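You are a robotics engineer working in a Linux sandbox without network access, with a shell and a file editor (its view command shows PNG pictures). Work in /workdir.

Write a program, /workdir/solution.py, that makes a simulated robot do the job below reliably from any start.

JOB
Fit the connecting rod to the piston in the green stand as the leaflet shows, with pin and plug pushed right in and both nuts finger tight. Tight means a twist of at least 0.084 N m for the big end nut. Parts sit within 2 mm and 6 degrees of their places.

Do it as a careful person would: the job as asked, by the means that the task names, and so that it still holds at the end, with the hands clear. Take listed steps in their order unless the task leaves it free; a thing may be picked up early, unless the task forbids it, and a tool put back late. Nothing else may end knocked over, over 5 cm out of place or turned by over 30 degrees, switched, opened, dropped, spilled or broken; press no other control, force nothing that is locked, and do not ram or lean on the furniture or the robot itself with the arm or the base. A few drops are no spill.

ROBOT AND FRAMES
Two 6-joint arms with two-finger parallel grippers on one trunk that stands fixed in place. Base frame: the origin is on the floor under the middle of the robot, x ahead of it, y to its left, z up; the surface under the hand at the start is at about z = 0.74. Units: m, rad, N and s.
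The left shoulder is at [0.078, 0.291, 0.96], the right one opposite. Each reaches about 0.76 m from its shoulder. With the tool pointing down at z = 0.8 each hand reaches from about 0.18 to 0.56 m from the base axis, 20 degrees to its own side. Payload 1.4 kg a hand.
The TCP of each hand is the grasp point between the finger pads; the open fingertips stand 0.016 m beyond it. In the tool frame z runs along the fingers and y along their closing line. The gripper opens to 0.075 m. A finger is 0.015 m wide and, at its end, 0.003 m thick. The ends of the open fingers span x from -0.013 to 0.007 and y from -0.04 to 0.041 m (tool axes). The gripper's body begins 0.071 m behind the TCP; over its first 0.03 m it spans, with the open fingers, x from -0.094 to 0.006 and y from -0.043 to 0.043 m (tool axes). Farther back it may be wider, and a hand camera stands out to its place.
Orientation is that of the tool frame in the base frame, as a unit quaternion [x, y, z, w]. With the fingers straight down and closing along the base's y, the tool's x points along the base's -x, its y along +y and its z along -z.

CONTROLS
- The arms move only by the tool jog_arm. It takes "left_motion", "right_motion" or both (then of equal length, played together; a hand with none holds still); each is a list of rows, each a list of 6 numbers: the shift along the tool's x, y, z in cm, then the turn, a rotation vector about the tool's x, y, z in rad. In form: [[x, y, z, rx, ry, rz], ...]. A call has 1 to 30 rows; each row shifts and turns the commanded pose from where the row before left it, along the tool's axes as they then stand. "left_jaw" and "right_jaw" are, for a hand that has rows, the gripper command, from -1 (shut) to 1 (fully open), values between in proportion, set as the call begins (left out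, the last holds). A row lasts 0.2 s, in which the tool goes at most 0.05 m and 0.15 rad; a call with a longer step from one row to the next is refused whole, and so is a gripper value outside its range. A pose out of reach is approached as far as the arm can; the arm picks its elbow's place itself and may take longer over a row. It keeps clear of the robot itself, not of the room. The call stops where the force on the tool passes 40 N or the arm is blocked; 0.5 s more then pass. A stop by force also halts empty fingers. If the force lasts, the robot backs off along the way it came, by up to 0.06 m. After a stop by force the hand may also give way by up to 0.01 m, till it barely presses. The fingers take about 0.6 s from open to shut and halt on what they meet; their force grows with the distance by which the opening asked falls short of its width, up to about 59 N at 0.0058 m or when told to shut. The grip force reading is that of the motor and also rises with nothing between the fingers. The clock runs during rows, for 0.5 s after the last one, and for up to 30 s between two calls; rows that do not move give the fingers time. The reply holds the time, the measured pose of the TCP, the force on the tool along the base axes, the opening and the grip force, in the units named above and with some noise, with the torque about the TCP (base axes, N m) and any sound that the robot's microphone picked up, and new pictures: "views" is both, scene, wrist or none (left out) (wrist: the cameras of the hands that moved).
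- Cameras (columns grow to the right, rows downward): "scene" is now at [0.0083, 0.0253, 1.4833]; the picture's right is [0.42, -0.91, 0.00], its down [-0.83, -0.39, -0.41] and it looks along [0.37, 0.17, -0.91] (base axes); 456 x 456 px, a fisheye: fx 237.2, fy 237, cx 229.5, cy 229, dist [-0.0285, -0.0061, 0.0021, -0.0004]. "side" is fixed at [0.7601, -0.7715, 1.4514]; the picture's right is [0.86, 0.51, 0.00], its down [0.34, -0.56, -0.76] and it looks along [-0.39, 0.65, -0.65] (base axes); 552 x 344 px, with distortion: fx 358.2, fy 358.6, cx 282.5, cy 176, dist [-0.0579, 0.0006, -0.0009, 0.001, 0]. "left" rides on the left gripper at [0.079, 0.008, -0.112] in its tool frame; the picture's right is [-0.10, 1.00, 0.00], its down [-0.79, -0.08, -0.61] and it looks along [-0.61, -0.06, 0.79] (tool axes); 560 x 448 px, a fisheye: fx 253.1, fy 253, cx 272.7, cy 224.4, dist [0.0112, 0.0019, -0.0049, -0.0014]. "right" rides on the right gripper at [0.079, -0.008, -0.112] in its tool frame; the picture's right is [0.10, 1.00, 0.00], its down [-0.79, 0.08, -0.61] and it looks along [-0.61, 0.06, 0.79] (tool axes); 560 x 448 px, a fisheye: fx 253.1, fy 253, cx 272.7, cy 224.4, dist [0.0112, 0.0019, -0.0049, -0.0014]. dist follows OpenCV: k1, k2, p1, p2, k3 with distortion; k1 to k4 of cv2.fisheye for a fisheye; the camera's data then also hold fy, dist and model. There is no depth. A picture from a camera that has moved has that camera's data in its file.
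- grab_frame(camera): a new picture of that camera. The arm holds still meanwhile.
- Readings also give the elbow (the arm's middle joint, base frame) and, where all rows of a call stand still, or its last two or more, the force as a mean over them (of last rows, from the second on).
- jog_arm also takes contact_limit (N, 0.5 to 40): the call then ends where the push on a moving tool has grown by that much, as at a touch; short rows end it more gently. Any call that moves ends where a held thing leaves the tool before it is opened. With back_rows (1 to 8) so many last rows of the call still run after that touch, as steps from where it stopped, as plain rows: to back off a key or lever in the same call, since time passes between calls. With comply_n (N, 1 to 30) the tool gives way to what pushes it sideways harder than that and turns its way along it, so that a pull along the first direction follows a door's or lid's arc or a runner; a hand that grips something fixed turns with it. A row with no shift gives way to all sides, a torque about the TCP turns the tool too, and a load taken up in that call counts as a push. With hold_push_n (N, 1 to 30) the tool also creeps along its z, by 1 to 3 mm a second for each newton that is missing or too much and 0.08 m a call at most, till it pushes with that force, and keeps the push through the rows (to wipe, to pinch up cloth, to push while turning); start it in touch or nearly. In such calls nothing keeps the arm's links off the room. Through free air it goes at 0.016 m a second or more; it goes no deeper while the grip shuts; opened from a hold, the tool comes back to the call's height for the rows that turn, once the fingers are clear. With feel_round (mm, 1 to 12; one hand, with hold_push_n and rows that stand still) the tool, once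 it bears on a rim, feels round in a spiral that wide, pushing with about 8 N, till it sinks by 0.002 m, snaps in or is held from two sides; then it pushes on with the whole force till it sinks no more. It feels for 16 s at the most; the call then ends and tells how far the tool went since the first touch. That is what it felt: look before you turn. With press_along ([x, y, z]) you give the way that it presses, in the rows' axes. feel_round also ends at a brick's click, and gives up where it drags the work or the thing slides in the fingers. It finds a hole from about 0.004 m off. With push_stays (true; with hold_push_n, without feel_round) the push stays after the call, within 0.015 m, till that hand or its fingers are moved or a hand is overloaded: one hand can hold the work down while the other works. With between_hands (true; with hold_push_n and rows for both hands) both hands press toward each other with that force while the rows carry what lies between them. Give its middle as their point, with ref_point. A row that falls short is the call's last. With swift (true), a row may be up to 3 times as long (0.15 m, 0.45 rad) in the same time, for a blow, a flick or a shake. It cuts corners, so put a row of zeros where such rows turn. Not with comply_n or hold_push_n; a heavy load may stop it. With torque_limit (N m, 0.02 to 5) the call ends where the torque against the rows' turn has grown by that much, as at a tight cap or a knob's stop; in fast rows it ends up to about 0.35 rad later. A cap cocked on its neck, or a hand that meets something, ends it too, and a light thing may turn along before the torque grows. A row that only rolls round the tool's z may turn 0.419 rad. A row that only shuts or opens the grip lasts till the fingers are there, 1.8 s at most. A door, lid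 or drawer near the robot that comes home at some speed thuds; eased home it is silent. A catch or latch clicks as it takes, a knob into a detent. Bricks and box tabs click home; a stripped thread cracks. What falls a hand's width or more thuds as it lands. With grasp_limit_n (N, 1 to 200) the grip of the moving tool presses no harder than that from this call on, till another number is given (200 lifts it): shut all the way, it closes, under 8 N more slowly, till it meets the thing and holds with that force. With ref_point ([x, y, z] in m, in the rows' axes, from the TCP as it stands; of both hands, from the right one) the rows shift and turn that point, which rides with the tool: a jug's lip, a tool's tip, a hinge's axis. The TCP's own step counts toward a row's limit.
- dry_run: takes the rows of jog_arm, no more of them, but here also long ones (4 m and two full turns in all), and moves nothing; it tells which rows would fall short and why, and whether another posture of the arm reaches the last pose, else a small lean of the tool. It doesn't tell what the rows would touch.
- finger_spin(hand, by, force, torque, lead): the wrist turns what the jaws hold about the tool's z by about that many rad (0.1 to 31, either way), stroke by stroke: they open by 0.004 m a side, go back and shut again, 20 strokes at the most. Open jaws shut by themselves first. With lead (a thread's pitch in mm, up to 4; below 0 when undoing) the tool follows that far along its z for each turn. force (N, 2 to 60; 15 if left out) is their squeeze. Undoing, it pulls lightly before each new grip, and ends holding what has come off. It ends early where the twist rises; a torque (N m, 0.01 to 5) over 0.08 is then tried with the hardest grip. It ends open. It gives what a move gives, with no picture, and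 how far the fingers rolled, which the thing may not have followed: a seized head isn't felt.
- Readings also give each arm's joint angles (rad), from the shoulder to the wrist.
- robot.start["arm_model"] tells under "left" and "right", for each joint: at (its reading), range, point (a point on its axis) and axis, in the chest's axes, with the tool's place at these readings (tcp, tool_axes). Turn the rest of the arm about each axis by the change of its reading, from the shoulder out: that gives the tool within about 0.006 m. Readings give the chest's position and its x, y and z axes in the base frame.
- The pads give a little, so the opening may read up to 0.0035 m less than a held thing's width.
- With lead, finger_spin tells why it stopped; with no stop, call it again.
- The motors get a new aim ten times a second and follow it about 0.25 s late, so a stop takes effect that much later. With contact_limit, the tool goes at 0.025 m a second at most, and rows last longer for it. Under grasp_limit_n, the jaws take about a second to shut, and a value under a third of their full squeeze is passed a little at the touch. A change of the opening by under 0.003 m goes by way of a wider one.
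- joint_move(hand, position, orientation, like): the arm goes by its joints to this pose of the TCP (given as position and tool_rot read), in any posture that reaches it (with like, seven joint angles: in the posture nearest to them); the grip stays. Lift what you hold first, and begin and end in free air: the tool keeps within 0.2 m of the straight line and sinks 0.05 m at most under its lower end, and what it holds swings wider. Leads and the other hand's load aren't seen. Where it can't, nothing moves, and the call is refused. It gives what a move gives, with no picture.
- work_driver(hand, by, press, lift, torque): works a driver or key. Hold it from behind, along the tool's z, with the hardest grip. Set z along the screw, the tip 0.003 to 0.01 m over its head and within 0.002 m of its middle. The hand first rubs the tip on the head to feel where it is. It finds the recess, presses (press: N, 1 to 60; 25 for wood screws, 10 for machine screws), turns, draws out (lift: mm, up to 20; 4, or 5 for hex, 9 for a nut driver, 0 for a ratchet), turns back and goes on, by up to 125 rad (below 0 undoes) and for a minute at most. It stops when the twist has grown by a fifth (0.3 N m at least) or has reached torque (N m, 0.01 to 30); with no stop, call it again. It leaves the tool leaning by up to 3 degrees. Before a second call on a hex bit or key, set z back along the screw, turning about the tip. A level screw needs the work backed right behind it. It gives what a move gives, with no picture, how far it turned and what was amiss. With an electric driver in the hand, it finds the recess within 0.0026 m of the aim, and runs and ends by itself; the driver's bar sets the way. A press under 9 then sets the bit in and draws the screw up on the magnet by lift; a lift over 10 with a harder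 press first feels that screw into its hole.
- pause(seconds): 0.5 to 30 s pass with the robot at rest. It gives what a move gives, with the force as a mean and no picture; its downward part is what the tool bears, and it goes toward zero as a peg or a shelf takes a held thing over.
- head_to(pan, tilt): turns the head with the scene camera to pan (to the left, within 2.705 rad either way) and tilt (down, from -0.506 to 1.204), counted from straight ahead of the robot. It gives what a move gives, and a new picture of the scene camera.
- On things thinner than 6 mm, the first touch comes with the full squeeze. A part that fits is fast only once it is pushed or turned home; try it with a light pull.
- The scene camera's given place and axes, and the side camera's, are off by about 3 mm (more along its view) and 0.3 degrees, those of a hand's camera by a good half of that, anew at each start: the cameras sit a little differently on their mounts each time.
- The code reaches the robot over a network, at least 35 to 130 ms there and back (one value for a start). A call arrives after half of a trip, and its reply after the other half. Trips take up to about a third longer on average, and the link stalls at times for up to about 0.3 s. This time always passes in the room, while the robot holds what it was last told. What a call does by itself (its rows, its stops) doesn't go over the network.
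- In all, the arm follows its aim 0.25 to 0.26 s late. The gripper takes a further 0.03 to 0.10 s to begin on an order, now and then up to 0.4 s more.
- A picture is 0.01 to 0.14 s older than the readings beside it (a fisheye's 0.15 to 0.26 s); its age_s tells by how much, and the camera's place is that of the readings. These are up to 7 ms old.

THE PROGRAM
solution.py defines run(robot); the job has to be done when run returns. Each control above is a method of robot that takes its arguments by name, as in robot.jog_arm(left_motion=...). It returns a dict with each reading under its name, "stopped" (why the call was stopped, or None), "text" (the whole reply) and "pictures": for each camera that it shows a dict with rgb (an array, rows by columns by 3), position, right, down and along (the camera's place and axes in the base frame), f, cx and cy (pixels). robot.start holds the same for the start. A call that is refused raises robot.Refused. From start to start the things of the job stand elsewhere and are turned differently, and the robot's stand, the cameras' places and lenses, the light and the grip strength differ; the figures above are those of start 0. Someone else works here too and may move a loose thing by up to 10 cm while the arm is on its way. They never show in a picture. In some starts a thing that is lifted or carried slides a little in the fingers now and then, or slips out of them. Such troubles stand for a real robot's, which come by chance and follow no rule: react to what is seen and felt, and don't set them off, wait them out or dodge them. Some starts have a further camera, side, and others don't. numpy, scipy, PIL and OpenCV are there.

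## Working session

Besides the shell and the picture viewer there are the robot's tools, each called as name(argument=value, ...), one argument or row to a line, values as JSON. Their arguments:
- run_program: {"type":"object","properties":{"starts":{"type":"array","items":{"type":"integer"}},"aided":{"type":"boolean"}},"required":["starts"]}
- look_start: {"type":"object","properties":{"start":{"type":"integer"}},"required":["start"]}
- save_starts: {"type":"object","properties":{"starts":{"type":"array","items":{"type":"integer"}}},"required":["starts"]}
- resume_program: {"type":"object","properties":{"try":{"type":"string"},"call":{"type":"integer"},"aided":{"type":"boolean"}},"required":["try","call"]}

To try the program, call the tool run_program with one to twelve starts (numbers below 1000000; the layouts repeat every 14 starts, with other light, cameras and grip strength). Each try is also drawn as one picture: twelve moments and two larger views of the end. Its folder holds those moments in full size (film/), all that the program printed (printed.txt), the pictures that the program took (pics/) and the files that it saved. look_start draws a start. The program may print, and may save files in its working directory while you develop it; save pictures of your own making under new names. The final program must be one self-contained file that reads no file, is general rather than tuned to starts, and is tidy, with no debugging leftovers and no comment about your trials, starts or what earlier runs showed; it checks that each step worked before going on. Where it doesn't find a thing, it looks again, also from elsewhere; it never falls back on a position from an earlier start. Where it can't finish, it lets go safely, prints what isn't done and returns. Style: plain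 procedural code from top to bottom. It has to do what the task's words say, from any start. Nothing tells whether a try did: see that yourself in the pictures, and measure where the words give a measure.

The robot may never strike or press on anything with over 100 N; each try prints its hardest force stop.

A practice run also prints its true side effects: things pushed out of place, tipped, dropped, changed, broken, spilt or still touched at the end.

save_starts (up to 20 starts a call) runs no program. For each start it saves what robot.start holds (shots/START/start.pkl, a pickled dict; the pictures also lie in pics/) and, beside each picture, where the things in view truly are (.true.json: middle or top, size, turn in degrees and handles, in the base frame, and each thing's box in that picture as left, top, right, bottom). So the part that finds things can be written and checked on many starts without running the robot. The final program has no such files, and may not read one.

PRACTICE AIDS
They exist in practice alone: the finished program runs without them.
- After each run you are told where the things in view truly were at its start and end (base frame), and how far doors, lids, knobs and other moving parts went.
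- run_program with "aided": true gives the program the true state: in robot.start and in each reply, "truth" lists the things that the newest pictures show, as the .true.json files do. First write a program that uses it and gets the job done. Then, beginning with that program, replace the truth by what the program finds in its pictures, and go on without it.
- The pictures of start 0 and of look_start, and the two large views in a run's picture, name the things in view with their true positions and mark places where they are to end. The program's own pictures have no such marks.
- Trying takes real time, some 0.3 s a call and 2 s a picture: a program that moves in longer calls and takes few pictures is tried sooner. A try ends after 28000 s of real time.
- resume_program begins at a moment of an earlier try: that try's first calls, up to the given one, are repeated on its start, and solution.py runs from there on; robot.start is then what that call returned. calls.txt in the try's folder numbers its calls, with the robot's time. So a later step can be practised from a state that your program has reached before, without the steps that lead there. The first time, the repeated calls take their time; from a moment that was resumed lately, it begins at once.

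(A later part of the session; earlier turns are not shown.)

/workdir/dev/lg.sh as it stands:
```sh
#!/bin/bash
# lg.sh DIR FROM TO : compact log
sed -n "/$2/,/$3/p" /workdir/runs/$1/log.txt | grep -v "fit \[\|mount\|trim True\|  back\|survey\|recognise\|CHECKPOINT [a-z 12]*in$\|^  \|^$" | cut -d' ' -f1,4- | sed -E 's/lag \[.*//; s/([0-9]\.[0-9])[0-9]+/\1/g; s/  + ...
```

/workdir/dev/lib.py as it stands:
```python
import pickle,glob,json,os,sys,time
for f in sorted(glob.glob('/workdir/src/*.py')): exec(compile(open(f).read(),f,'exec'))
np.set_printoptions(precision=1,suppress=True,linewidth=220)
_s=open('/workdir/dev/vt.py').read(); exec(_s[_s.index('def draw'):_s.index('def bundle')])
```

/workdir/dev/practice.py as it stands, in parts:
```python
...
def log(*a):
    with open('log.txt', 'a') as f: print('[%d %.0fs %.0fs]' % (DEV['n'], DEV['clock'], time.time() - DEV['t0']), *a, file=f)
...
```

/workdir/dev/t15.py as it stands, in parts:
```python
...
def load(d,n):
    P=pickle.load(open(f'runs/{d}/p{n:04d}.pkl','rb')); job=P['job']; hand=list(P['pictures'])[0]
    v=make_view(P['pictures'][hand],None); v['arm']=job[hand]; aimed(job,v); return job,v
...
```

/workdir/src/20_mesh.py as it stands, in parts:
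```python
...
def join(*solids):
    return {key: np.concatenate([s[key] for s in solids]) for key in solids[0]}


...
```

```bash
cd /workdir; for s in 98 100 101 102 103 105 106 107 108 109 111; do echo "== $s $(grep -c 'left the tool' runs/034_start$s/log.txt) $(grep strokes runs/034_start$s/log.txt | head -0)"; grep "stroke \[[^]]* [^]]*\] \[\|CHECKPOINT nut" runs/034_start$s/log.txt | cut -d' ' -f1,4- | sed -E 's/  +/ /g; s/stroke//; s/\] \[ ?([^ ]* [^ ]* [^ ]*) .*/] (\1)/' | tr '\n' ';'; echo; done; awk '$1>=404 && $1<=424' runs/034_start109/trace.txt
```

```text
== 98 3 
[492 CHECKPOINT nut 1;[549  [12.2 12.2 12.2] (0.5 1.7 -1.5);[553  [12.2 12.2 12.2] (1.5 1.9 0.6);[557  [13. 13. 13.8] (1.2 -0.5 1.6);[561  [13.3 13. 13.8] (1.4 0.5 0.2);[564 CHECKPOINT nut 1done;[578 CHECKPOINT nut 2;[648  [12.2 12.2 12.2] (2.3 -1.7 1.8);[654  [12.2 12.2 12.2] (2. -1. 0.3);[658  [13.5 12.7 13.8] (2.4 -2.1 1.2);[663  [12.5 12.2 0. ] (-9.1 8.1 3.3);[669  [0.3 0.3 0.3] (5.4 8.8 1.5);
== 100 3 
[399 CHECKPOINT nut 1;[458  [12.2 12.2 12.2] (1.5 3. -0.6);[462  [12.2 12.2 12.2] (1. 2.2 -1.4);[467  [13.1 12.9 13.8] (1.2 3.2 -2.5);[477  [13.3 12.4 13.1] (0.5 6.1 -5.);[480 CHECKPOINT nut 1done;[497 CHECKPOINT nut 2;[572  [0. 0. 0.] (12.1 -2.2 -8.6);[576  [13.8 13.8 13.8] (2.1 0.4 -2.1);[583  [13.8 13.8 13.8] (1.5 -3.1 -0.8);[596  [0.5 0.2 0.2] (13.1 -2. -6.3);[608  [13.6 13.8 13.1] (1.4 -3.3 -0.3);[622  [0. 0. 0.] (-6.9 -3. 0.6);[627  [12.9 12.6 13.8] (0.7 2.9 -0.6);[632  [13.3 12.6 13.8] (1.1 2.6 -2.);[635 CHECKPOINT nut 2done;
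== 101 1 
[271 CHECKPOINT nut 1;[328  [12.2 12.2 12.2] (1.4 0.3 -1.);[332  [12.2 12.2 12.2] (1.2 -0.1 -0.3);[336  [12.8 13.3 13.9] (1. 0.7 -0.4);[340  [12.8 13.3 13.9] (2.4 -1.5 -0.4);[343 CHECKPOINT nut 1done;[358 CHECKPOINT nut 2;[413  [12.2 12.2 12.2] (0.8 -3.1 -0.3);[417  [12.2 12.2 12.2] (1.1 -3.1 0.1);[421  [13.3 12.8 13.9] (0.9 -2.5 -0.3);[426  [12.8 12.2 0. ] (-4. 9.5 4.9);[432  [13.6 12.5 13.9] (0.2 3.1 -0.8);[436  [13.3 12.5 13.6] (-2.6 7.8 0.6);[439 CHECKPOINT nut 2done;
== 102 0 
[305 CHECKPOINT nut 1;[364  [12.2 12.2 12.2] (0.1 0.9 0.2);[368  [12.2 12.2 12.2] (0.5 -0.3 -1.3);[372  [13.8 12.2 13.8] (2.1 -1.6 -0.1);[376  [13.8 12.2 13.8] (1.9 -2.3 -0.4);[379 CHECKPOINT nut 1done;[418 CHECKPOINT nut 2;[473  [12.2 12.2 12.2] (0. 2.8 1.1);[477  [12.2 12.2 12.2] (-0.3 2.5 -0.5);[481  [13.8 12.2 13.4] (1.6 -0.7 -1.3);[485  [13.8 12.2 13.4] (1.2 -0.4 0.7);[488 CHECKPOINT nut 2done;
== 103 0 
[297 CHECKPOINT nut 1;[396  [12.3 12.3 12.3] (-0.2 -1. -1.4);[400  [12.3 12.3 12.3] (0.5 -0.8 0.1);[404  [12.3 12.3 12.3] (0.3 -0.2 -0.5);[408  [12.3 12.3 12.3] (0.7 1.4 -0.7);[413  [12.3 12.3 12.3] (1. 0.2 0.1);[417  [13.5 13.8 12.3] (0.5 1. -1.3);[421  [13.2 13.8 12.3] (0.3 1.8 -0.9);[424 CHECKPOINT nut 1done;[439 CHECKPOINT nut 2;[487  [12.3 12.3 12.3] (0.3 0.5 -0.5);[491  [12.3 12.3 12.3] (1.3 -1.5 -1.);[495  [12.3 12.3 12.3] (1.7 -1.1 -1.4);[499  [12.3 12.3 12.3] (0.5 -0.2 -2.);[506  [13.5 13.2 12.3] (-0.9 1.3 0.6);[514  [12.3 12.3 12.3] (1. -0.1 -0.7);[520  [12.3 12.3 12.3] (0.4 0.8 -2.4);[524  [12.3 12.3 12.3] (1.2 0.5 -3.4);[531  [12.3 12.3 12.3] (-0.5 1.3 0.6);[538  [12.3 12.3 12.3] (-0.3 0.8 -1.9);[543  [13.2 12.9 14.1] (1.4 -0.8 -2.1);[548  [13.5 12.6 13.8] (-0.2 1.6 -0.6);[551 CHECKPOINT nut 2done;
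== 105 0 
[324 CHECKPOINT nut 1;[381  [12.2 12.2 12.2] (1.1 -0.5 -0.2);[385  [12.2 12.2 12.4] (1.4 1.4 -0.7);[389  [12.8 13.3 13.8] (1.9 -2.6 1.1);[393  [13. 13.2 13.9] (2.8 -3.3 -0.1);[396 CHECKPOINT nut 1done;[433 CHECKPOINT nut 2;[526  [12.2 12.2 12.2] (1.4 0.5 -0.3);[530  [12.2 12.2 12.2] (0.5 2.6 0.1);[534  [12.2 12.2 12.2] (1.1 0.8 -0.7);[538  [12.2 12.2 12.2] (0.8 2.9 0.5);[543  [12.2 12.2 12.8] (0.2 1.6 -0.5);[547  [13.8 13.4 12.7] (2.1 -0.8 0.3);[551  [13.8 13.4 12.6] (2. -0.1 -0.9);[554 CHECKPOINT nut 2done;
== 106 0 
[369 CHECKPOINT nut 1;[469  [12.1 12.1 12.1] (1.8 3.2 0.7);[473  [12.5 12.5 12.5] (2.5 2.6 -4.3);[479  [12.9 13.3 14. ] (3.4 0.4 -1.2);[484  [13.3 12.9 14. ] (2.5 -3.8 -2.8);[487 CHECKPOINT nut 1done;[501 CHECKPOINT nut 2;[581  [12.1 12.1 12.1] (3.3 -2.1 1.);[592  [12.1 12.1 12.1] (2.6 -2. 0.3);[603  [13.7 12.5 14. ] (2.7 -1.4 -1.9);[611  [13.7 12.5 14. ] (2.6 -1.4 -2.);[614 CHECKPOINT nut 2done;
== 107 2 
[362 CHECKPOINT nut 1;[435  [12.1 12.1 12.1] (2.5 3.9 1.4);[440  [12.1 12.1 12.1] (2.4 4.4 -0.9);[446  [12.8 13.2 13.9] (2.3 2.2 -1.5);[451  [0. 0. 0.] (7. 5.5 7.7);[458  [12.5 12.1 0. ] (3.4 12.7 5.3);
== 108 0 
[341 CHECKPOINT nut 1;[475  [14.1 14.1 14.1] (-1.9 -0.2 -4.4);[479  [14.1 14.1 14.1] (0.3 1.1 -2.1);[485  [14.1 14.1 14.1] (-1.8 0.1 -2.4);[490  [13.7 13.7 13.7] (-1.2 2.5 -3.6);[503  [13.7 12.2 12.5] (-1. 1.3 -1.9);[510  [13.3 13.7 12.2] (-0.7 2.3 -1.6);[513 CHECKPOINT nut 1done;[536 CHECKPOINT nut 2;[640  [12.2 12.2 12.2] (-1.3 2.3 2.1);[644  [12.2 12.2 12.2] (-1.9 3. -1.2);[648  [12.2 12.2 12.2] (-1.9 1.8 0.8);[652  [12.2 12.2 12.2] (-0.5 2. 0.4);[657  [12.2 12.2 12.5] (0.9 -1. 0.3);[661  [13.7 13.7 12.5] (-0.4 1.2 0.5);[665  [13.7 13.7 12.2] (-1.2 2. 0.4);[668 CHECKPOINT nut 2done;
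== 109 5 
[343 CHECKPOINT nut 1;[400  [12.2 12.2 12.2] (0.7 1.9 -1.3);[404  [12.2 12.2 12.2] (0.4 0.3 0.5);[408  [12.9 13.1 13.8] (1.1 1.4 -1.5);[413  [12. 0. 0.] (10. -0.2 0.2);[418  [13.1 13.1 13.8] (0.3 -0.8 1.);[423  [0. 0. 0.] (8.1 10.4 -0.3);[427  [13.1 12.9 13.8] (0.6 -1.1 0.5);[432  [0. 0. 0.] (4.8 13.2 2.);[437  [13.3 12.9 13.8] (0.8 -1.4 0.5);[442  [0. 0. 0.] (9.2 7. -3.3);[447  [12.2 12.2 0. ] (3.7 15.5 -0.7);
== 111 3 
[311 CHECKPOINT nut 1;[376  [12.4 12.4 12.2] (1.3 5.6 -3.7);[380  [12.2 12.2 12.2] (1.2 4.7 1.1);[385  [11.7 0. 0. ] (9.9 8. -4.);[391  [13.3 12.6 13.8] (1.2 -0.6 -1.8);[397  [12. 0. 0.] (10.4 0.9 1.);[402  [12. 0. 0.] (2.3 14.6 0.8);
404 j6 l tip -0.7 21.5 186.8 | dq 54 309 -640 799 337 561 | e -1 -2 -9 6 -2 -1 | g 12.2 27 | F -2 -1 0
405 j21 l tip 2.1 29.3 185.1 | dq -490 -87 173 -183 -2191 -1834 | e 2 9 -32 22 -4 -8 | g 28.3 0 | F -1 1 -0
406 j18 l tip 1.3 25.8 184.8 | dq 339 -337 703 -876 1419 1006 | e -1 2 -20 7 6 1 | g 12.9 27 | F -1 1 -0
407 j7 l tip 1.3 24.0 184.8 | dq 97 116 -235 268 422 259 | e 0 3 -19 8 23 14 | g 13.1 31 | F -1 -1 0
408 j6 l tip 0.0 22.5 184.8 | dq 54 304 -626 776 345 565 | e -1 1 -23 20 3 3 | g 13.8 31 | F -1 -2 1
409 j21 l tip 4.2 28.4 187.4 | dq -490 -78 145 -166 -2188 -1828 | e 2 8 -27 25 -1 -9 | g 27.8 0 | F -0 1 0
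410 j18 l tip -1.7 28.7 187.6 | dq 342 -358 718 -847 1425 999 | e -4 17 -20 -24 3 6 | g 12.0 30 | F -4 4 1
411 j7 l tip -2.2 35.2 188.5 | dq 119 116 -228 264 446 221 | e -21 18 -27 -18 -3 56 | g 0.0 41 | F 0 2 2
412 j0 l tip -1.3 33.6 187.5 | dq -6 2 -1 -2 -15 -0 | e 1 1 -2 4 15 4 | g 0.0 41 | F -1 0 -0
413 j7 l tip 9.4 21.1 186.4 | dq 31 327 -652 726 310 617 | e 0 -6 -4 45 25 -5 | g 0.0 41 | F 2 -1 -0
414 j21 l tip 4.4 29.4 187.6 | dq -485 -84 154 -125 -2163 -1842 | e 0 3 -11 7 -5 -5 | g 28.1 0 | F 1 0 0
416 j18 l tip 1.7 25.8 187.2 | dq 336 -347 712 -867 1420 1006 | e -2 4 -5 -18 5 4 | g 13.1 29 | F -2 1 0
417 j7 l tip 1.7 23.3 187.2 | dq 97 121 -237 261 426 257 | e 0 0 -3 -10 18 19 | g 13.1 32 | F -1 -1 -1
418 j6 l tip -0.8 20.4 187.2 | dq 50 301 -617 761 340 557 | e 1 1 -15 17 3 14 | g 13.8 31 | F -2 -0 -0
419 j21 l tip 3.7 26.9 185.8 | dq -489 -68 139 -156 -2192 -1824 | e 2 -3 -5 9 1 -5 | g 27.8 0 | F -1 2 0
420 j18 l tip -5.0 34.9 186.3 | dq 361 -378 728 -818 1453 1004 | e -18 26 -17 -63 -18 9 | g 0.0 41 | F -3 2 4
421 j0 l tip -5.1 33.6 186.1 | dq -3 2 -1 -3 -1 1 | e -1 0 -0 0 -2 1 | g 0.0 41 | F -4 3 1
422 j7 l tip -3.7 34.5 186.2 | dq 107 135 -244 258 446 265 | e -22 8 -8 -50 -24 17 | g 0.0 41 | F -4 4 3
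423 j7 l tip 7.4 31.8 185.7 | dq 43 311 -626 719 280 566 | e -14 -0 -12 17 17 4 | g 0.0 41 | F 0 1 -1
424 j21 l tip 4.3 28.6 187.0 | dq -505 -79 155 -166 -2174 -1835 | e 1 -1 -7 13 -2 -3 | g 28.1 0 | F 0 1 0
```

```bash
cd /workdir; cat src/30_shapes.py; cat dev/pv.py | head -40
```

```text
# ---------------------------------------------------------------- the things of the job, in mm
# Each has the axes of the stand when it is fitted: x the way the pin goes in, y from post to post, z up.

BORE_Z, JOINT_Z, CAP_TOP, STUD_Y, FACE_X = 45.4, 151.4, 175.3, 26.15, -27.2
LEAFLET_LEAN = shift(z=5) @ turn(EY * 30.3 * DEG)


def arc(radius, z, side):
    return [(-radius * np.cos(a), z + side * radius * np.sin(a)) for a in np.linspace(0, np.pi, 17)]


def stand_mesh():
    pieces = [cuboid((-42.16, 42.16), (-72, 72), (0, 13), GREEN), round_z(tube(29.1, 32.93, 13, 23), CREAM, n=40)]
    pocket = mirrored([(16.1, 127.2), (16.1, 148.42), (12.7, 148.42), (10.16, 144.2), (10.16, 135.5)])
    for side in (1, -1):
        pieces.append(cuboid((-16.17, 16.17), (side * 33.7, side * 47.43), (13, 148.42), GREEN))
        pieces.append(loft([[(x, side * y, z) for x, z in pocket] for y in (27.5, 33.7)], STEEL))
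        pieces += [hexagon(10.08, 13, 19.4, STEEL, (x, side * 60.53)) for x in (-29.23, 29.23)]
    return join(*pieces)


def piston_mesh():
    def wall(radius, side):
        start = np.arcsin(13.08 / radius)
        return [(radius * np.cos(a), side * radius * np.sin(a)) for a in np.linspace(start, np.pi - start, 18)]

    crown = [(np.clip(30.12 * np.cos(a), FACE_X, -FACE_X), 30.12 * np.sin(a)) for a in np.arange(48) * np.pi / 24]
    pieces = [loft([[(x, y, z) for x, y in crown] for z in (14, 55.7)], STEEL),
              placed(round_x(tube(0.01, 9.11, FACE_X - 0.02, FACE_X + 1), STEEL), shift(z=BORE_Z))]
    for side in (1, -1):
        skirt = wall(30.12, side) + wall(26.17, side)[::-1]
        pieces.append(loft([[(x, y, z) for x, y in skirt] for z in (55.6, 67.77)], STEEL))
        pieces.append(plate(mirrored([(12.9, 55.5), (9.13, 58.6)]), side * 10.37, side * 27.17, STEEL))
    solid = join(*pieces)
    solid["paint"][(np.abs(solid["edge"][..., 2] / MM - 55.6) < 0.2).all(1)] = UNSEEN
    return solid


def rod_mesh():
    big_end = mirrored([(33, 106), (33, 90.3), (21.2, 90.3), (10.15, 79.6)]) + arc(17.23, 106, -1)
    eye = [(8.7, -8.7), (11.4, -8.7), (12.1, -8), (12.1, 8), (11.4, 8.7), (8.7, 8.7)]
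    stud = [(0.01, 106), (3.8, 106), (3.8, 145), (2.8, 146), (0.01, 146)]
    return join(plate(big_end, -9.1, 9.1, STEEL), plate(mirrored([(6.28, 9), (9.74, 79.61)]), -5.1, 5.1, STEEL),
                round_x(eye, STEEL), *[round_z(stud, UNSEEN, (0, y), 12) for y in (-STUD_Y, STUD_Y)])


def shell_mesh(half=-1, flange=10.2):
    side = [(14.55, 12.55), (20, 12.55), (20, flange), (16.9, flange)]
    return round_x([(r, -x) for r, x in side] + side[::-1], COPPER, half)


def cap_mesh():
    outline = mirrored([(33, 0), (33, 23.8), (19.34, 23.8), (19.34, 16.5), (9.1, 22.8)]) + arc(16.5, 0, 1)
    holes = [round_z(tube(0.01, 4.56, 22.8, 23.81), STEEL, (0, y), 16) for y in (-STUD_Y, STUD_Y)]
    return join(plate(outline, -9.33, 9.33, STEEL), shell_mesh(1, 9.33), *holes)


def hand_mesh(gap):
    sections = [(13.84, 6.25, -6.37, 3.02), (-15, 8.31, -27.39, 6.15), (-45, 8.57, -45.38, 18.28),
                (-60, 9.55, -75.78, 23.23)]
    fingers = [loft([[(x, side * (gap / 2 + y), z) for x, y in ((a, 0), (a, thick), (b, 0.6 * thick), (b, 0))]
                     for z, a, b, thick in sections], BLACK) for side in (1, -1)]
    return join(*fingers, cuboid((-94, 2), (-46, 46), (-80, -63), UNSEEN))


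MESH = dict(
    stand=stand_mesh(), piston=piston_mesh(), rod=rod_mesh(), shell=shell_mesh(), cap=cap_mesh(),
    pin=round_x([(5.4, -20.5), (7.05, -20.5), (7.9, -19.65), (7.9, 19.65), (7.05, 20.5), (5.4, 20.5)], STEEL),
    plug=round_x([(0.01, -10), (7.7, -10), (8.15, -9.5), (8.15, -3), (4.73, -3), (4.73, 8.5), (3.3, 10), (0.01, 10)],
                 COPPER),
    nut=join(hexagon(13.2, 0, 12.5, BLACK), round_z(tube(0.01, 4.85, 11.5, 12.51), BLACK, n=16)),
    block=join(cuboid((-27.5, 27.5), (-72, 72), (0, 9), CREAM),
               *[cuboid((-12.9, 12.9), (y - 1.3, y + 1.3), (9, 12.4), CREAM) for y in (-30.9, -59.7)]),
    leaflet=join(placed(cuboid((0, 3), (-211, 211), (0, 302), CREAM), LEAFLET_LEAN),
                 cuboid((0, 193), (-211, 211), (0, 3), UNSEEN)))

BOXES = dict(
    stand=[((-43, -72, 0), (43, 72, 20)), ((-16.5, 27.5, 0), (16.5, 47.5, 148.5)),
           ((-16.5, -47.5, 0), (16.5, -27.5, 148.5))],
    piston=[((-27.5, -30, 0), (27.5, 30, 68))],
    rod=[((-9, -12, -12), (9, 12, 82)), ((-9.5, -33, 84), (9.5, 33, 106)), ((-4, -30, 106), (4, 30, 146))],
    shell=[((-12.5, -20, -20), (12.5, 20, 0))], cap=[((-12.5, -33, 0), (12.5, 33, 24))],
    pin=[((-20.5, -8, -8), (20.5, 8, 8))], plug=[((-10, -8, -8), (10, 8, 8))],
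    nut=[((-7.5, -6.5, 0), (7.5, 6.5, 12.5))], block=[((-28, -73, 0), (28, 73, 10))])


# usage: pv.py dir n [n...] [names=a,b] [zoom=name] [raw=1]: overlays of beliefs
exec(open('/workdir/dev/lib.py').read())
log=print
o=dict(a.split('=') for a in sys.argv if '=' in a); A=[a for a in sys.argv[1:] if '=' not in a]
ims=[]; size=tuple(map(int,o.get('size','600x500').split('x')))
for n in A:
    if 'start' in n: d=n; continue
    P=pickle.load(open(f'runs/{d}/p{int(n):04d}.pkl','rb')); job=P['job']
    hand=[h for h in P['pictures']][0]; pic=P['pictures'][hand]
    if hand=='scene': v=make_view(pic,stated_pose(pic))
    else:
        arm=job[hand]; v=make_view(pic,None); v['arm']=arm; aimed(job,v)
        for nm in o.get('sight','').split(','):
            if nm=='held': sight_held(job,v,spread(1.5,[2,5,2]))
            elif nm: sight(job,v,nm.replace('_',' '))
        aimed(job,v)
    names=[x.replace('_',' ') for x in o.get('names','stand').split(',')]
    box=None
    if 'zoom' in o:
        if o['zoom']=='all': box=[0,0,*v['image'].shape[1::-1]]
        else:
            z=o['zoom'].replace('_',' '); px=project(v,placed(MESH[kind(z)],where(job,z))['edge'][:,0]); m=float(o.get('m',25)); box=[*(px.min(0)-m),*(px.max(0)+m)]
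    sol=[placed(MESH[kind(x)],where(job,x)) for x in names]
    if 'raw' in o: sol=[placed(MESH['nut'],shift(0,0,5000))]
    ims.append(draw(v,sol,box=box,size=size,flip=hand!='scene'))
sheet(ims,int(o.get('cols',2)))
```

```bash
cd /workdir; for s in 108 103; do echo "== $s"; sed -n '/CHECKPOINT nut 1$/,/nut 1done/p' runs/034_start$s/log.txt | grep -v "fit \[\|trim True\|  back" | cut -d' ' -f1,4- | sed -E 's/  +/ /g; s/, \(\[0.[0-9]*, -?0.[0-9]*, 0.746.*//; s/(stroke \[[^]]*\]) \[ ?([^ ]* [^ ]* [^ ]*) .*/\1 (\2)/' | cut -c1-130 | tr '\n' ';' | sed 's/stroke//g'; done
```

```text
== 108
[341 CHECKPOINT nut 1;[346 near [-0.3 -1. 23.6] [ 0.1 -0.1 -0.1] lag [ 0.1 2.7 -15.4 6.9 0.7 -0.2];[348 enter 0 0 [-0.3 -0.2 9.1];[351 s left 60 56 0.2814821512002642;[351 s left 60 62 0.5538584106428257;[351 s left 60 68 0.7397808032287112;[351 s right 60 50 0.1249890126388552;[351 s right 60 56 0.4759481942564198;[351 s right 60 62 0.6921580517715007;[351 s right 60 68 0.8555784248137484;[357 in_work nut 1 True [-0.2 0.2 8.2] [ 0.6 0.1 27.9] [([0.62, -0.187, 0.746], 132.0, 0), ([0.62, -0.024, 0.929], -123.0, 0)];[363  [14.1] (-1. 1.3 -5.1);[365  [14.1] (0.9 2.1 2.1);[370  [13.7] (-0.8 -0.5 -5.3);[372  [13.7] (0.1 -1.3 2.1);[374 in_work nut 1 True [-0. 0.3 7.4] [ 0.8 0.6 15.6] [([0.62, -0.187, 0.746], 132.0, 0), ([0.62, -0.024, 0.928], -13.0, 0)];[375  [13.7] (-0.3 2. 0.8);[378  [13.7] (-0.5 -0.9 3.3);[380  [13.7] (-2.3 0.5 -1.1);[382  [13.7] (-1.2 -3.7 -0.4);[384 in_work nut 1 True [-0.1 0.7 6.5] [ 1. 0.3 16.3] [([0.62, -0.187, 0.746], 132.0, 0), ([0.62, -0.024, 0.927], 107.0, 0)];[385  [13.7] (-1.2 -2.4 2.7);[394  [13.7] (-0.5 0.6 1.1);[397  [13.7] (-1.6 1. -1.2);[399  [13.7] (0.3 0.2 -1.4);[401 in_work nut 1 True [-0.1 0.6 5.8] [ 1.1 -1.1 17.8] [([0.62, -0.187, 0.746], 132.0, 0), ([0.62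, -0.024, 0.926], -130.0, 0)];[402  [13.7] (-0.2 0.9 0.);[404  [13.7] (-0.3 -0.4 0.7);[406  [13.7] (-0.4 -0.6 1.6);[408  [13.7] (-1.5 -0.7 -0.2);[410 in_work nut 1 True [-0.1 0.7 5. ] [ 0.8 -0.8 17.9] [([0.62, -0.187, 0.746], 132.0, 0), ([0.62, -0.024, 0.926], -10.0, 0)];[411  [13.7] (0.1 -0.9 3.1);[416  [13.7] (-1.1 -0.3 -3.2);[418  [13.7] (-0.4 0.4 2.1);[420  [13.7] (-1.1 0.6 -1.7);[422 in_work nut 1 True [-0. 0.6 4. ] [ 1.7 -0. 21.2] [([0.62, -0.187, 0.746], 132.0, 0), ([0.62, -0.024, 0.925], 113.0, 0)];[423  [13.7] (-1. 2. 1.2);[425  [14.1] (-0.9 1.2 -1.1);[427  [14.1] (-1.4 -1.8 -1.9);[429  [14.1] (-1.7 -2.2 -0.);[431 in_work nut 1 True [-0.1 0.7 3.2] [ 0.1 -0.2 23. ] [([0.62, -0.187, 0.746], 132.0, 0), ([0.619, -0.024, 0.924], -126.0, 0)];[432  [14.1] (-0.8 -1. 2.4);[438  [14.1] (-2.7 0.6 -3.6);[440  [14.1] (-1. -2.4 -0.5);[445  [14.1] (-0.9 1.2 0.1);[447 in_work nut 1 True [0.2 0.6 2.5] [-0.5 -0.2 25.2] [([0.62, -0.187, 0.746], 132.0, 0), ([0.62, -0.024, 0.923], -4.0, 0)];[451  [14.1] (-2.1 1. 2.1);[461 trim False 9 [-10.4 -1.4 -6.2];[462  [14.1] (-0.5 -2.5 1.3);[468  [14.1] (-0.5 0.7 -0.7);[470  [14.1] (0.1 -0.8 1.4);[472 in_work nut 1 True [-0.1 0.8 1.7] [ -0.1 -0.8 -26.9] [([0.62, -0.187, 0.746], 132.0, 0), ([0.619, -0.024, 0.922], 122.0, 0)];[475  [14.1 14.1 14.1] (-1.9 -0.2 -4.4);[479  [14.1 14.1 14.1] (0.3 1.1 -2.1);[485  [14.1 14.1 14.1] (-1.8 0.1 -2.4);[490  [13.7 13.7 13.7] (-1.2 2.5 -3.6);[492 in_work nut 1 True [-0.2 0.8 0.6] [ 0.4 -0.8 11.9] [([0.62, -0.187, 0.746], 132.0, 0), ([0.62, -0.024, 0.921], -112.0, 0)];[503  [13.7 12.2 12.5] (-1. 1.3 -1.9);[510  [13.3 13.7 12.2] (-0.7 2.3 -1.6);[512 in_work nut 1 True [-0. -0.1 0.6] [ 0.2 0.6 -1.5] [([0.62, -0.187, 0.746], 132.0, 0), ([0.621, -0.025, 0.921], -147.0, 1)];[513 CHECKPOINT nut 1done;== 103
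[297 CHECKPOINT nut 1;[302 near [-0.3 -0.3 22.4] [-0.1 -0.1 -0.1] lag [ -1.4 -0.5 -10. 2.3 -1.5 -0.8];[307 enter 0 0 [-0.3 -0. 10.5];[308 work 0.5 0 [-0.7 -0. -1.1];[311 s left 120 68 0.12700279612852844;[311 s left 60 50 0.5984887691352232;[311 s left 60 56 0.8005598080327871;[311 s left 60 62 0.9226645828167784;[311 s left 60 68 0.871627992436424;[311 s right 120 68 0.13311756221200483;[311 s right 60 50 0.5814084953162992;[311 s right 60 56 0.7868407204849435;[311 s right 60 62 0.948096622414589;[311 s right 60 68 0.8981632580160801;[317 in_work nut 1 True [-0. 0. 8.4] [ 0.7 0.2 -25.7] [([0.644, -0.079, 0.746], -97.0, 0), ([0.569, 0.026, 0.929], -117.0, 0)];[321  [13.8] (1.2 1.1 2.1);[324  [14.1] (1.4 1.6 -0.);[326  [14.1] (0.3 1. -0.6);[328  [14.1] (1.1 0.6 -0.5);[330 in_work nut 1 True [0.1 0.4 7.6] [ 0.5 -1. -22.7] [([0.644, -0.079, 0.746], -97.0, 0), ([0.57, 0.026, 0.928], 7.0, 0)];[331  [13.8] (0.4 1.1 -0.9);[333  [14.1] (0.4 0.9 -0.1);[335  [13.8] (1.1 2.5 -1.2);[337  [13.8] (0.2 2.2 2.2);[339 in_work nut 1 True [-0.1 0.3 6.8] [ 0.6 0.1 20.5] [([0.644, -0.079, 0.746], -97.0, 0), ([0.57, 0.026, 0.927], 132.0, 0)];[340  [13.8] (0.7 3. -1.7);[342  [13.8] (0.1 1.5 -1.2);[344  [13.8] (0.8 2.6 -0.8);[346  [13.5] (1.6 2.5 -0.6);[348 in_work nut 1 True [-0. 0.4 5.7] [-0.3 -1.2 -9.4] [([0.644, -0.079, 0.746], -97.0, 0), ([0.57, 0.026, 0.926], -100.0, 0)];[349  [12.3] (-0. 3.1 0.);[351  [12.3] (0.8 0.9 -0.9);[353  [12.3] (0.9 1.9 -0.3);[355  [12.3] (0.5 -0.1 1.7);[357 in_work nut 1 True [-0.1 -0.1 5. ] [ 0.2 -1.2 -55.5] [([0.644, -0.079, 0.746], -97.0, 0), ([0.57, 0.026, 0.926], 37.0, 0)];[358  [12.3] (0.6 -0.9 -0.7);[360  [12.3] (0.5 2.3 -0.8);[362  [12.3] (1.3 0.5 0.1);[364  [12.3] (0.2 2.1 -0.2);[366 in_work nut 1 True [ 0. -0.1 4.5] [-0.4 -1.2 3.1] [([0.644, -0.079, 0.746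], -97.0, 0), ([0.57, 0.026, 0.925], 156.0, 0)];[367  [12.3] (1.1 1.1 2.2);[369  [12.3] (-0.7 0.5 -1.7);[371  [12.3] (0.2 -0.1 0.1);[373  [12.3] (-0.3 0.1 -1.5);[375 in_work nut 1 True [-0.1 0.1 3.2] [-0.6 -0.7 -1.8] [([0.644, -0.079, 0.746], -97.0, 0), ([0.57, 0.026, 0.924], -84.0, 0)];[376  [12.3] (0.8 1.6 0.1);[378  [12.3] (0.8 1.9 -1.9);[380  [12.3] (0.2 2.1 0.7);[382  [12.3] (0.2 0.6 -2.2);[384 in_work nut 1 True [-0.1 -0.2 2.5] [ 0. -0.1 -1.6] [([0.644, -0.079, 0.746], -97.0, 0), ([0.57, 0.026, 0.923], 37.0, 0)];[385  [12.3] (0.8 -0.6 0.4);[387  [12.3] (-0.2 0.4 0.);[389  [12.3] (1.8 2.1 0.4);[391  [12.3] (-0.4 0.1 -0.9);[393 in_work nut 1 True [-0.2 0. 0.4] [0.2 0.1 3.6] [([0.644, -0.079, 0.746], -97.0, 0), ([0.57, 0.026, 0.922], 155.0, 0)];[396  [12.3 12.3 12.3] (-0.2 -1. -1.4);[400  [12.3 12.3 12.3] (0.5 -0.8 0.1);[404  [12.3 12.3 12.3] (0.3 -0.2 -0.5);[408  [12.3 12.3 12.3] (0.7 1.4 -0.7);[410 in_work nut 1 True [-0.2 0.1 -0.3] [-0.2 0.6 -2.4] [([0.644, -0.079, 0.746], -97.0, 0), ([0.57, 0.026, 0.921], -84.0, 0)];[413  [12.3 12.3 12.3] (1. 0.2 0.1);[417  [13.5 13.8 12.3] (0.5 1. -1.3);[421  [13.2 13.8 12.3] (0.3 1.8 -0.9);[423 in_work nut 1 True [-0.1 0.2 0.5] [-0.3 -1.2 -1.6] [([0.644, -0.079, 0.746], -97.0, 0), ([0.57, 0.026, 0.921], -145.0, 0)];[424 CHECKPOINT nut 1done;
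```

```bash
cd /workdir; cat > dev/walk.py <<'E'
import pickle,glob,sys,re,numpy as np
for d in sys.argv[1:]:
    ck=[(int(m[1]),m[2]) for m in re.finditer(r'\[(\d+) .*CHECKPOINT (.*)',open(f'runs/{d}/log.txt').read())]
    n0=[n for n,c in ck if c=='plugdone']
    if not n0: continue
    out=[];last=None;pis=None
    for f in sorted(glob.glob(f'runs/{d}/p[01]*.pkl')):
        n=int(f[-8:-4]); P=pickle.load(open(f,'rb')); T={t['name']:t for t in P['truth'] or []}
        pis=T.get('engine piston',pis)
        if n<n0[0]: continue
        a=np.radians(pis['yaw']+90); ax=np.array([np.cos(a),np.sin(a),0])
        v=tuple(round((np.array(T[k]['centre'])-pis['centre'])@ax*1e3) if k in T else None for k in('gudgeon pin','pin plug'))
        if v[1] is not None and v[1]!=last: out.append('%d(%s):%s'%(n,[c for m,c in ck if m<=n][-1],v[1])); last=v[1]
    print(d[9:],' '.join(out))
E
python3 dev/walk.py $(cd runs; ls -d 034_*); W=150 dev/lg.sh 034_start102 "CHECKPOINT plug$" "CHECKPOINT nut 1$"
```

```text
100 239(plugdone):-19 428(nut 1):-20 437(nut 1):-19 446(nut 1):-20 479(nut 1):-21 530(nut 2):-20 539(nut 2):-21 598(nut 2):-19 634(nut 2):-20 651(nut 2done):-19
101 200(plugdone):-19 256(capdone):-20 287(nut 1):-19 298(nut 1):-20 325(nut 1):-21 452(nut 2done):-20
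102 200(plugdone):-19 334(nut 1):-21 343(nut 1):-125 352(nut 1):-126 361(nut 1):-125 378(nut 1):-126 443(nut 2):-124 491(nut 2done):-125 503(nut 2done):-127
103 219(plugdone):-19 384(nut 1):-20 455(nut 2):-21 471(nut 2):-19 483(nut 2):-20
105 248(plugdone):-20 279(shelldone):-19 351(nut 1):-20 378(nut 1):-21 460(nut 2):-20 469(nut 2):-21 496(nut 2):-20 505(nut 2):-21 514(nut 2):-20 540(nut 2):-21 568(nut 2done):-20
106 286(plugdone):-19 439(nut 1):-20 518(nut 2):-21 633(nut 2done):-20
107 276(plugdone):-19 414(nut 1):-20 423(nut 1):-21 453(nut 1):-20 462(nut 1):-21
108 218(plugdone):-20 319(capdone):-19 374(nut 1):-20 410(nut 1):-21 422(nut 1):-20 472(nut 1):-21 573(nut 2):-20 583(nut 2):-21 667(nut 2):-20
109 223(plugdone):-19 370(nut 1):-20 379(nut 1):-19 452(nut 1):-20
111 236(plugdone):-19 344(nut 1):-20 362(nut 1):-21 373(nut 1):-20 393(nut 1):-21 406(nut 1):-22
98 404(plugdone):-19 435(shelldone):-20 537(nut 1):-19 563(nut 1):-20
99 239(plugdone):-19 270(shelldone):-23
[163 CHECKPOINT plug
[168 near [-21.3 -1.9 2.4] [-0.2 -0.3 -0.1] 
[173 enter 0 0 [-17.2 -0.7 0.6]
 0.5 0 [1.8 1.5 1. ] ;[178 enter 0 0 [-8.3 0.6 0.8]
 0.5 0 [1.3 1.6 0.8] ; 1 0 [-0.9 0.8 1.2] ; 1 0 [-1. 0.9 1. ] ; 3 0 [-0.9 1.1 1.1] ; 3 0.7 [-0.7 0.9 1.3] ;[188 in_work plug True [-2.9 -0.2 -0. ] [0. 0. 0.2] [([0.5, 0.2, 0.7], -45.0, 89)]
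[188 copper 0.8
 1 0 [-1.6 -1.7 0.2] ; 4.0 0 [-1.2 -2. 0.5] ; 8 0.7 [-0.5 -1.8 1.5] ;[198 poked -1.5
[200 in_work plug True [ 0.1 -0. 0.1] [-0.1 0. -0. ] [([0.5, 0.2, 0.7], -43.0, 90)]
[200 copper 0.9
[200 CHECKPOINT plugdone
[202 plan shell left 2.2 [-0.6 -0.6 0.5 0.5] []
[209 shut 23.7 [-1. 0.7 0.3] ;[210 grasp shell left 23.7 [ 1. 0. -0.3 0. 0. -0. ]
[219 plan shell left 0.4 None 0.4
[228 shut 38.6 [ 0.3 -0.6 0.6] ;[229 grasp shell left 38.6 [-0.3 0. -0.6]
[230 CHECKPOINT shell
[236 near [ 1.1 1.2 19.7] [-0.1 0.4 -0.1] 
[239 enter 0 0 [-0.4 1.1 5.4]
[243 in_work shell True [0.2 0.1 0.1] [2.9 3.4 0.7] [([0.5, 0.2, 0.8], 136.0, 5)]
[243 CHECKPOINT shelldone
[246 plan cap left 2.3 [-0.3 1. 0.1 0.4] []
[256 shut 18.9 [0.7 1.4 0.4] ;[257 grasp cap left 18.9 [-0.7 0. -0.4]
[265 plan cap left 0.5 None 0.5
[273 shut 65.9 [-0.1 0.7 0.4] ;[274 grasp cap left 65.9 [ 0.1 0. -0.4]
[275 CHECKPOINT cap
[280 near [ 0.2 -0.7 48.1] [-0.2 -0.2 0. ] 
[282 enter 0 0 [ 0.5 0.1 40.2]
 0.5 0 [0.5 0.4 0.1] ; 1 0 [-0.1 0.6 24. ] ; 1 0 [-0.4 0.4 14.9] ; 1 0 [-0.3 0.4 6.5] ; 1 0 [-0.2 0.5 -1.3] ;[291 in_work cap True [-0.1 0.1 0.4] [ 0.6 -0.5 -0.5] [([0.5, 0.2, 0.9], -45.0, 0)]
[291 CHECKPOINT capdone
[293 plan nut 1 left 0.8 None 0.8
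[303 shut 12.2 [ 0. -0.6 -0. ] ;[304 grasp nut 1 left 12.2 [-0. 0. 0. 0. 0. 0.]
[305 CHECKPOINT nut 1
```

```bash
cd /workdir; awk '$1>=322 && $1<=346' runs/034_start102/trace.txt; grep strokes runs/034_start102/log.txt | head -12 | cut -d' ' -f5- | cut -c1-20 | tr '\n' ';'; python3 - <<'E'
import pickle,glob
for f in sorted(glob.glob('runs/034_start102/p0[234]*.pkl')):
    n=int(f[-8:-4])
    if n<290: continue
    P=pickle.load(open(f,'rb')); T={t['name']:t for t in P['truth'] or []}
    if 'gudgeon pin' in T or 'pin plug' in T: print(n,[(k[:4],T[k]['centre'],T[k]['yaw'],T[k]['tilt']) for k in T if k in('gudgeon pin','pin plug','connecting rod','engine piston')])
E
```

```text
322 j0 l tip 3.9 21.8 212.1 | dq 0 0 0 0 0 0 | e -1 -1 -1 3 -2 1 | g 28.2 0 | F 1 -0 -1
324 j19 l tip 4.0 27.0 186.5 | dq -187 443 -620 849 -728 -1197 | e -0 -4 -6 6 0 -7 | g 28.2 0 | F 0 -0 -1
326 j22 l tip -0.7 21.9 186.3 | dq 433 -177 295 -395 1612 2221 | e -2 -5 -5 4 3 16 | g 12.5 26 | F 1 1 -1
327 j21 l tip 3.1 27.5 186.9 | dq -432 177 -299 405 -1609 -2224 | e 0 -4 -3 -2 -1 -4 | g 28.5 0 | F -1 1 -1
328 j22 l tip -1.3 21.8 186.8 | dq 433 -179 302 -407 1613 2226 | e -2 -2 -8 6 -1 13 | g 12.5 30 | F -0 -0 0
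329 j21 l tip 2.4 27.3 185.9 | dq -434 175 -291 396 -1614 -2222 | e 1 -0 -12 6 -1 -7 | g 28.5 0 | F 0 0 -1
330 j22 l tip -0.9 22.7 185.6 | dq 435 -174 291 -394 1608 2222 | e -2 -4 -8 3 4 14 | g 12.5 31 | F 2 -1 1
331 j21 l tip 5.1 27.1 185.6 | dq -430 181 -301 394 -1609 -2222 | e -0 -7 -3 5 1 -5 | g 28.5 0 | F -1 1 -0
332 j22 l tip -1.6 20.8 185.8 | dq 427 -179 299 -397 1612 2222 | e -0 -6 -6 6 1 13 | g 12.5 30 | F -0 1 0
333 j21 l tip 3.3 25.3 186.3 | dq -432 181 -306 405 -1611 -2229 | e 1 -12 7 -1 -1 -1 | g 28.5 0 | F 1 -0 0
335 j22 l tip -1.7 21.9 185.8 | dq 431 -185 308 -403 1603 2224 | e 0 -3 -8 4 9 19 | g 12.5 32 | F 1 -1 0
336 j21 l tip 1.7 27.6 184.9 | dq -431 172 -284 389 -1600 -2218 | e 3 -7 -5 5 -3 -3 | g 28.5 0 | F 1 1 0
337 j22 l tip -1.1 22.3 185.0 | dq 435 -170 285 -393 1605 2220 | e -2 -5 -9 7 3 17 | g 12.5 30 | F 0 1 -0
338 j21 l tip 3.1 28.2 185.6 | dq -430 166 -282 385 -1603 -2209 | e 2 -3 -12 13 -5 -9 | g 28.5 0 | F 0 -0 -0
339 j22 l tip -1.7 21.0 185.5 | dq 430 -165 281 -387 1610 2211 | e -1 -6 -8 8 -3 15 | g 12.5 30 | F 1 0 1
340 j21 l tip 2.3 27.5 187.6 | dq -433 161 -281 390 -1612 -2221 | e 4 2 -16 12 -3 0 | g 28.5 0 | F -2 1 -1
341 j22 l tip -1.9 20.5 187.7 | dq 433 -170 290 -401 1615 2219 | e -1 2 -16 19 -6 17 | g 12.2 30 | F -1 -1 -1
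342 j21 l tip 4.7 27.6 185.2 | dq -428 180 -296 398 -1615 -2212 | e 2 -7 -7 9 -2 -2 | g 28.2 0 | F 1 -0 0
344 j22 l tip -1.1 20.7 185.1 | dq 426 -175 296 -400 1609 2214 | e -0 -2 -16 21 1 16 | g 12.2 32 | F 1 0 -0
345 j21 l tip 3.3 29.5 185.0 | dq -426 168 -286 400 -1606 -2214 | e 1 -2 -17 12 -5 -5 | g 28.2 0 | F -2 1 -2
346 j22 l tip -1.3 20.9 185.7 | dq 426 -173 293 -407 1604 2212 | e -0 3 -23 28 2 17 | g 12.2 31 | F -1 -1 0
left 120 50 0.460031;left 120 56 0.510028;left 120 62 0.455760;left 120 68 0.348257;left 60 50 1.0207371;left 60 56 0.9523894;left 60 62 0.8323459;left 60 68 0.7227886;left 120 50 0.206758;left 120 56 0.252899;left 120 62 0.287933;left 120 68 0.309578;291 [('conn', [0.544, 0.261, 0.852], 135.0, 0), ('gudg', [0.545, 0.262, 0.786], -43.0, 90), ('pin ', [0.532, 0.248, 0.786], -43.0, 90), ('engi', [0.545, 0.262, 0.781], -43.0, 0)]
293 [('conn', [0.544, 0.261, 0.852], 135.0, 0), ('gudg', [0.545, 0.262, 0.786], -43.0, 90), ('pin ', [0.532, 0.248, 0.786], -43.0, 90), ('engi', [0.545, 0.262, 0.781], -43.0, 0)]
295 [('conn', [0.544, 0.261, 0.852], 135.0, 0), ('gudg', [0.545, 0.262, 0.786], -43.0, 90), ('pin ', [0.532, 0.248, 0.786], -43.0, 90), ('engi', [0.545, 0.262, 0.781], -43.0, 0)]
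298 [('conn', [0.544, 0.261, 0.852], 135.0, 0), ('gudg', [0.545, 0.262, 0.786], -43.0, 90), ('pin ', [0.532, 0.248, 0.786], -43.0, 90), ('engi', [0.545, 0.262, 0.781], -43.0, 0)]
305 [('conn', [0.544, 0.261, 0.852], 135.0, 0), ('gudg', [0.545, 0.262, 0.786], -43.0, 90), ('pin ', [0.532, 0.248, 0.786], -43.0, 90), ('engi', [0.545, 0.262, 0.781], -43.0, 0)]
308 [('conn', [0.544, 0.261, 0.852], 135.0, 0), ('gudg', [0.545, 0.262, 0.786], -43.0, 90), ('pin ', [0.532, 0.248, 0.786], -43.0, 90), ('engi', [0.545, 0.262, 0.781], -43.0, 0)]
310 [('conn', [0.544, 0.261, 0.852], 135.0, 0), ('gudg', [0.545, 0.262, 0.786], -43.0, 90), ('pin ', [0.532, 0.248, 0.786], -43.0, 90), ('engi', [0.545, 0.262, 0.781], -43.0, 0)]
323 [('conn', [0.544, 0.261, 0.852], 135.0, 0), ('gudg', [0.545, 0.262, 0.786], -44.0, 90), ('pin ', [0.531, 0.248, 0.786], -43.0, 90), ('engi', [0.544, 0.262, 0.781], -44.0, 0)]
325 [('conn', [0.544, 0.261, 0.852], 135.0, 0), ('gudg', [0.545, 0.262, 0.786], -44.0, 90), ('pin ', [0.531, 0.248, 0.786], -43.0, 90), ('engi', [0.544, 0.262, 0.781], -44.0, 0)]
334 [('conn', [0.544, 0.261, 0.852], 135.0, 0), ('gudg', [0.542, 0.26, 0.786], -45.0, 90), ('pin ', [0.529, 0.246, 0.786], -46.0, 90), ('engi', [0.544, 0.261, 0.781], -46.0, 0)]
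343 [('conn', [0.544, 0.261, 0.852], 135.0, 0), ('gudg', [0.54, 0.257, 0.786], -45.0, 90), ('pin ', [0.429, 0.2, 0.747], -16.0, 73), ('engi', [0.544, 0.261, 0.781], -46.0, 0)]
352 [('conn', [0.544, 0.262, 0.852], 135.0, 0), ('gudg', [0.539, 0.256, 0.786], -45.0, 90), ('pin ', [0.429, 0.2, 0.747], -16.0, 73), ('engi', [0.545, 0.261, 0.781], -46.0, 0)]
361 [('conn', [0.544, 0.261, 0.852], 135.0, 0), ('gudg', [0.538, 0.255, 0.786], -43.0, 89), ('pin ', [0.429, 0.2, 0.747], -16.0, 73), ('engi', [0.545, 0.261, 0.781], -45.0, 0)]
378 [('conn', [0.544, 0.262, 0.852], 135.0, 0), ('gudg', [0.538, 0.255, 0.786], -44.0, 89), ('pin ', [0.429, 0.2, 0.747], -16.0, 73), ('engi', [0.545, 0.261, 0.781], -46.0, 0)]
381 [('conn', [0.544, 0.262, 0.852], 135.0, 0), ('gudg', [0.538, 0.255, 0.786], -44.0, 89), ('pin ', [0.429, 0.2, 0.747], -16.0, 73), ('engi', [0.545, 0.261, 0.781], -46.0, 0)]
384 [('conn', [0.544, 0.262, 0.852], 135.0, 0), ('gudg', [0.538, 0.255, 0.786], -44.0, 89), ('pin ', [0.429, 0.2, 0.747], -16.0, 73), ('engi', [0.545, 0.261, 0.781], -46.0, 0)]
405 [('conn', [0.544, 0.262, 0.852], 135.0, 0), ('gudg', [0.538, 0.255, 0.786], -44.0, 89), ('pin ', [0.429, 0.2, 0.747], -16.0, 73), ('engi', [0.545, 0.261, 0.781], -46.0, 0)]
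407 [('conn', [0.544, 0.262, 0.852], 135.0, 0), ('gudg', [0.538, 0.255, 0.786], -44.0, 89), ('pin ', [0.429, 0.2, 0.747], -16.0, 73), ('engi', [0.545, 0.261, 0.781], -46.0, 0)]
410 [('conn', [0.544, 0.262, 0.852], 135.0, 0), ('gudg', [0.538, 0.255, 0.786], -44.0, 89), ('pin ', [0.429, 0.2, 0.747], -16.0, 73), ('engi', [0.545, 0.261, 0.781], -46.0, 0)]
418 [('conn', [0.544, 0.262, 0.852], 135.0, 0), ('gudg', [0.538, 0.255, 0.786], -44.0, 89), ('pin ', [0.429, 0.2, 0.747], -16.0, 73), ('engi', [0.545, 0.261, 0.781], -46.0, 0)]
421 [('conn', [0.544, 0.262, 0.852], 135.0, 0), ('gudg', [0.538, 0.255, 0.786], -44.0, 89), ('pin ', [0.429, 0.2, 0.747], -16.0, 73), ('engi', [0.545, 0.261, 0.781], -46.0, 0)]
423 [('conn', [0.544, 0.262, 0.852], 135.0, 0), ('gudg', [0.538, 0.255, 0.786], -44.0, 89), ('pin ', [0.429, 0.2, 0.747], -16.0, 73), ('engi', [0.545, 0.261, 0.781], -46.0, 0)]
432 [('conn', [0.544, 0.262, 0.852], 135.0, 0), ('gudg', [0.538, 0.255, 0.786], -44.0, 89), ('pin ', [0.429, 0.2, 0.747], -16.0, 73), ('engi', [0.545, 0.261, 0.781], -46.0, 0)]
434 [('conn', [0.545, 0.261, 0.852], 135.0, 0), ('gudg', [0.538, 0.255, 0.786], -46.0, 90), ('pin ', [0.429, 0.2, 0.747], -16.0, 73), ('engi', [0.545, 0.261, 0.781], -46.0, 0)]
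443 [('conn', [0.545, 0.261, 0.852], 134.0, 0), ('gudg', [0.538, 0.255, 0.786], -46.0, 90), ('pin ', [0.429, 0.2, 0.747], -16.0, 73), ('engi', [0.544, 0.261, 0.781], -45.0, 0)]
452 [('conn', [0.545, 0.261, 0.852], 134.0, 0), ('gudg', [0.538, 0.255, 0.786], -46.0, 90), ('pin ', [0.429, 0.2, 0.747], -16.0, 73), ('engi', [0.544, 0.261, 0.781], -45.0, 0)]
461 [('conn', [0.545, 0.261, 0.852], 134.0, 0), ('gudg', [0.538, 0.255, 0.786], -46.0, 90), ('pin ', [0.429, 0.2, 0.747], -16.0, 73), ('engi', [0.544, 0.261, 0.781], -45.0, 0)]
470 [('conn', [0.545, 0.261, 0.852], 134.0, 0), ('gudg', [0.538, 0.255, 0.786], -45.0, 90), ('pin ', [0.429, 0.2, 0.747], -16.0, 73), ('engi', [0.544, 0.261, 0.781], -45.0, 0)]
487 [('conn', [0.545, 0.261, 0.852], 134.0, 0), ('gudg', [0.536, 0.252, 0.786], -45.0, 90), ('pin ', [0.429, 0.2, 0.747], -16.0, 73), ('engi', [0.544, 0.261, 0.781], -45.0, 0)]
491 [('conn', [0.544, 0.262, 0.852], 134.0, 0), ('gudg', [0.536, 0.253, 0.786], -45.0, 90), ('pin ', [0.429, 0.2, 0.747], -16.0, 73), ('engi', [0.545, 0.261, 0.781], -45.0, 0)]
```

```bash
cd /workdir; python3 dev/pv.py 034_start102 334 034_start111 393 034_start108 472 583 034_start105 496 034_start101 325 names=plug zoom=all size=560x448 cols=3
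```

```text
(no output)
```

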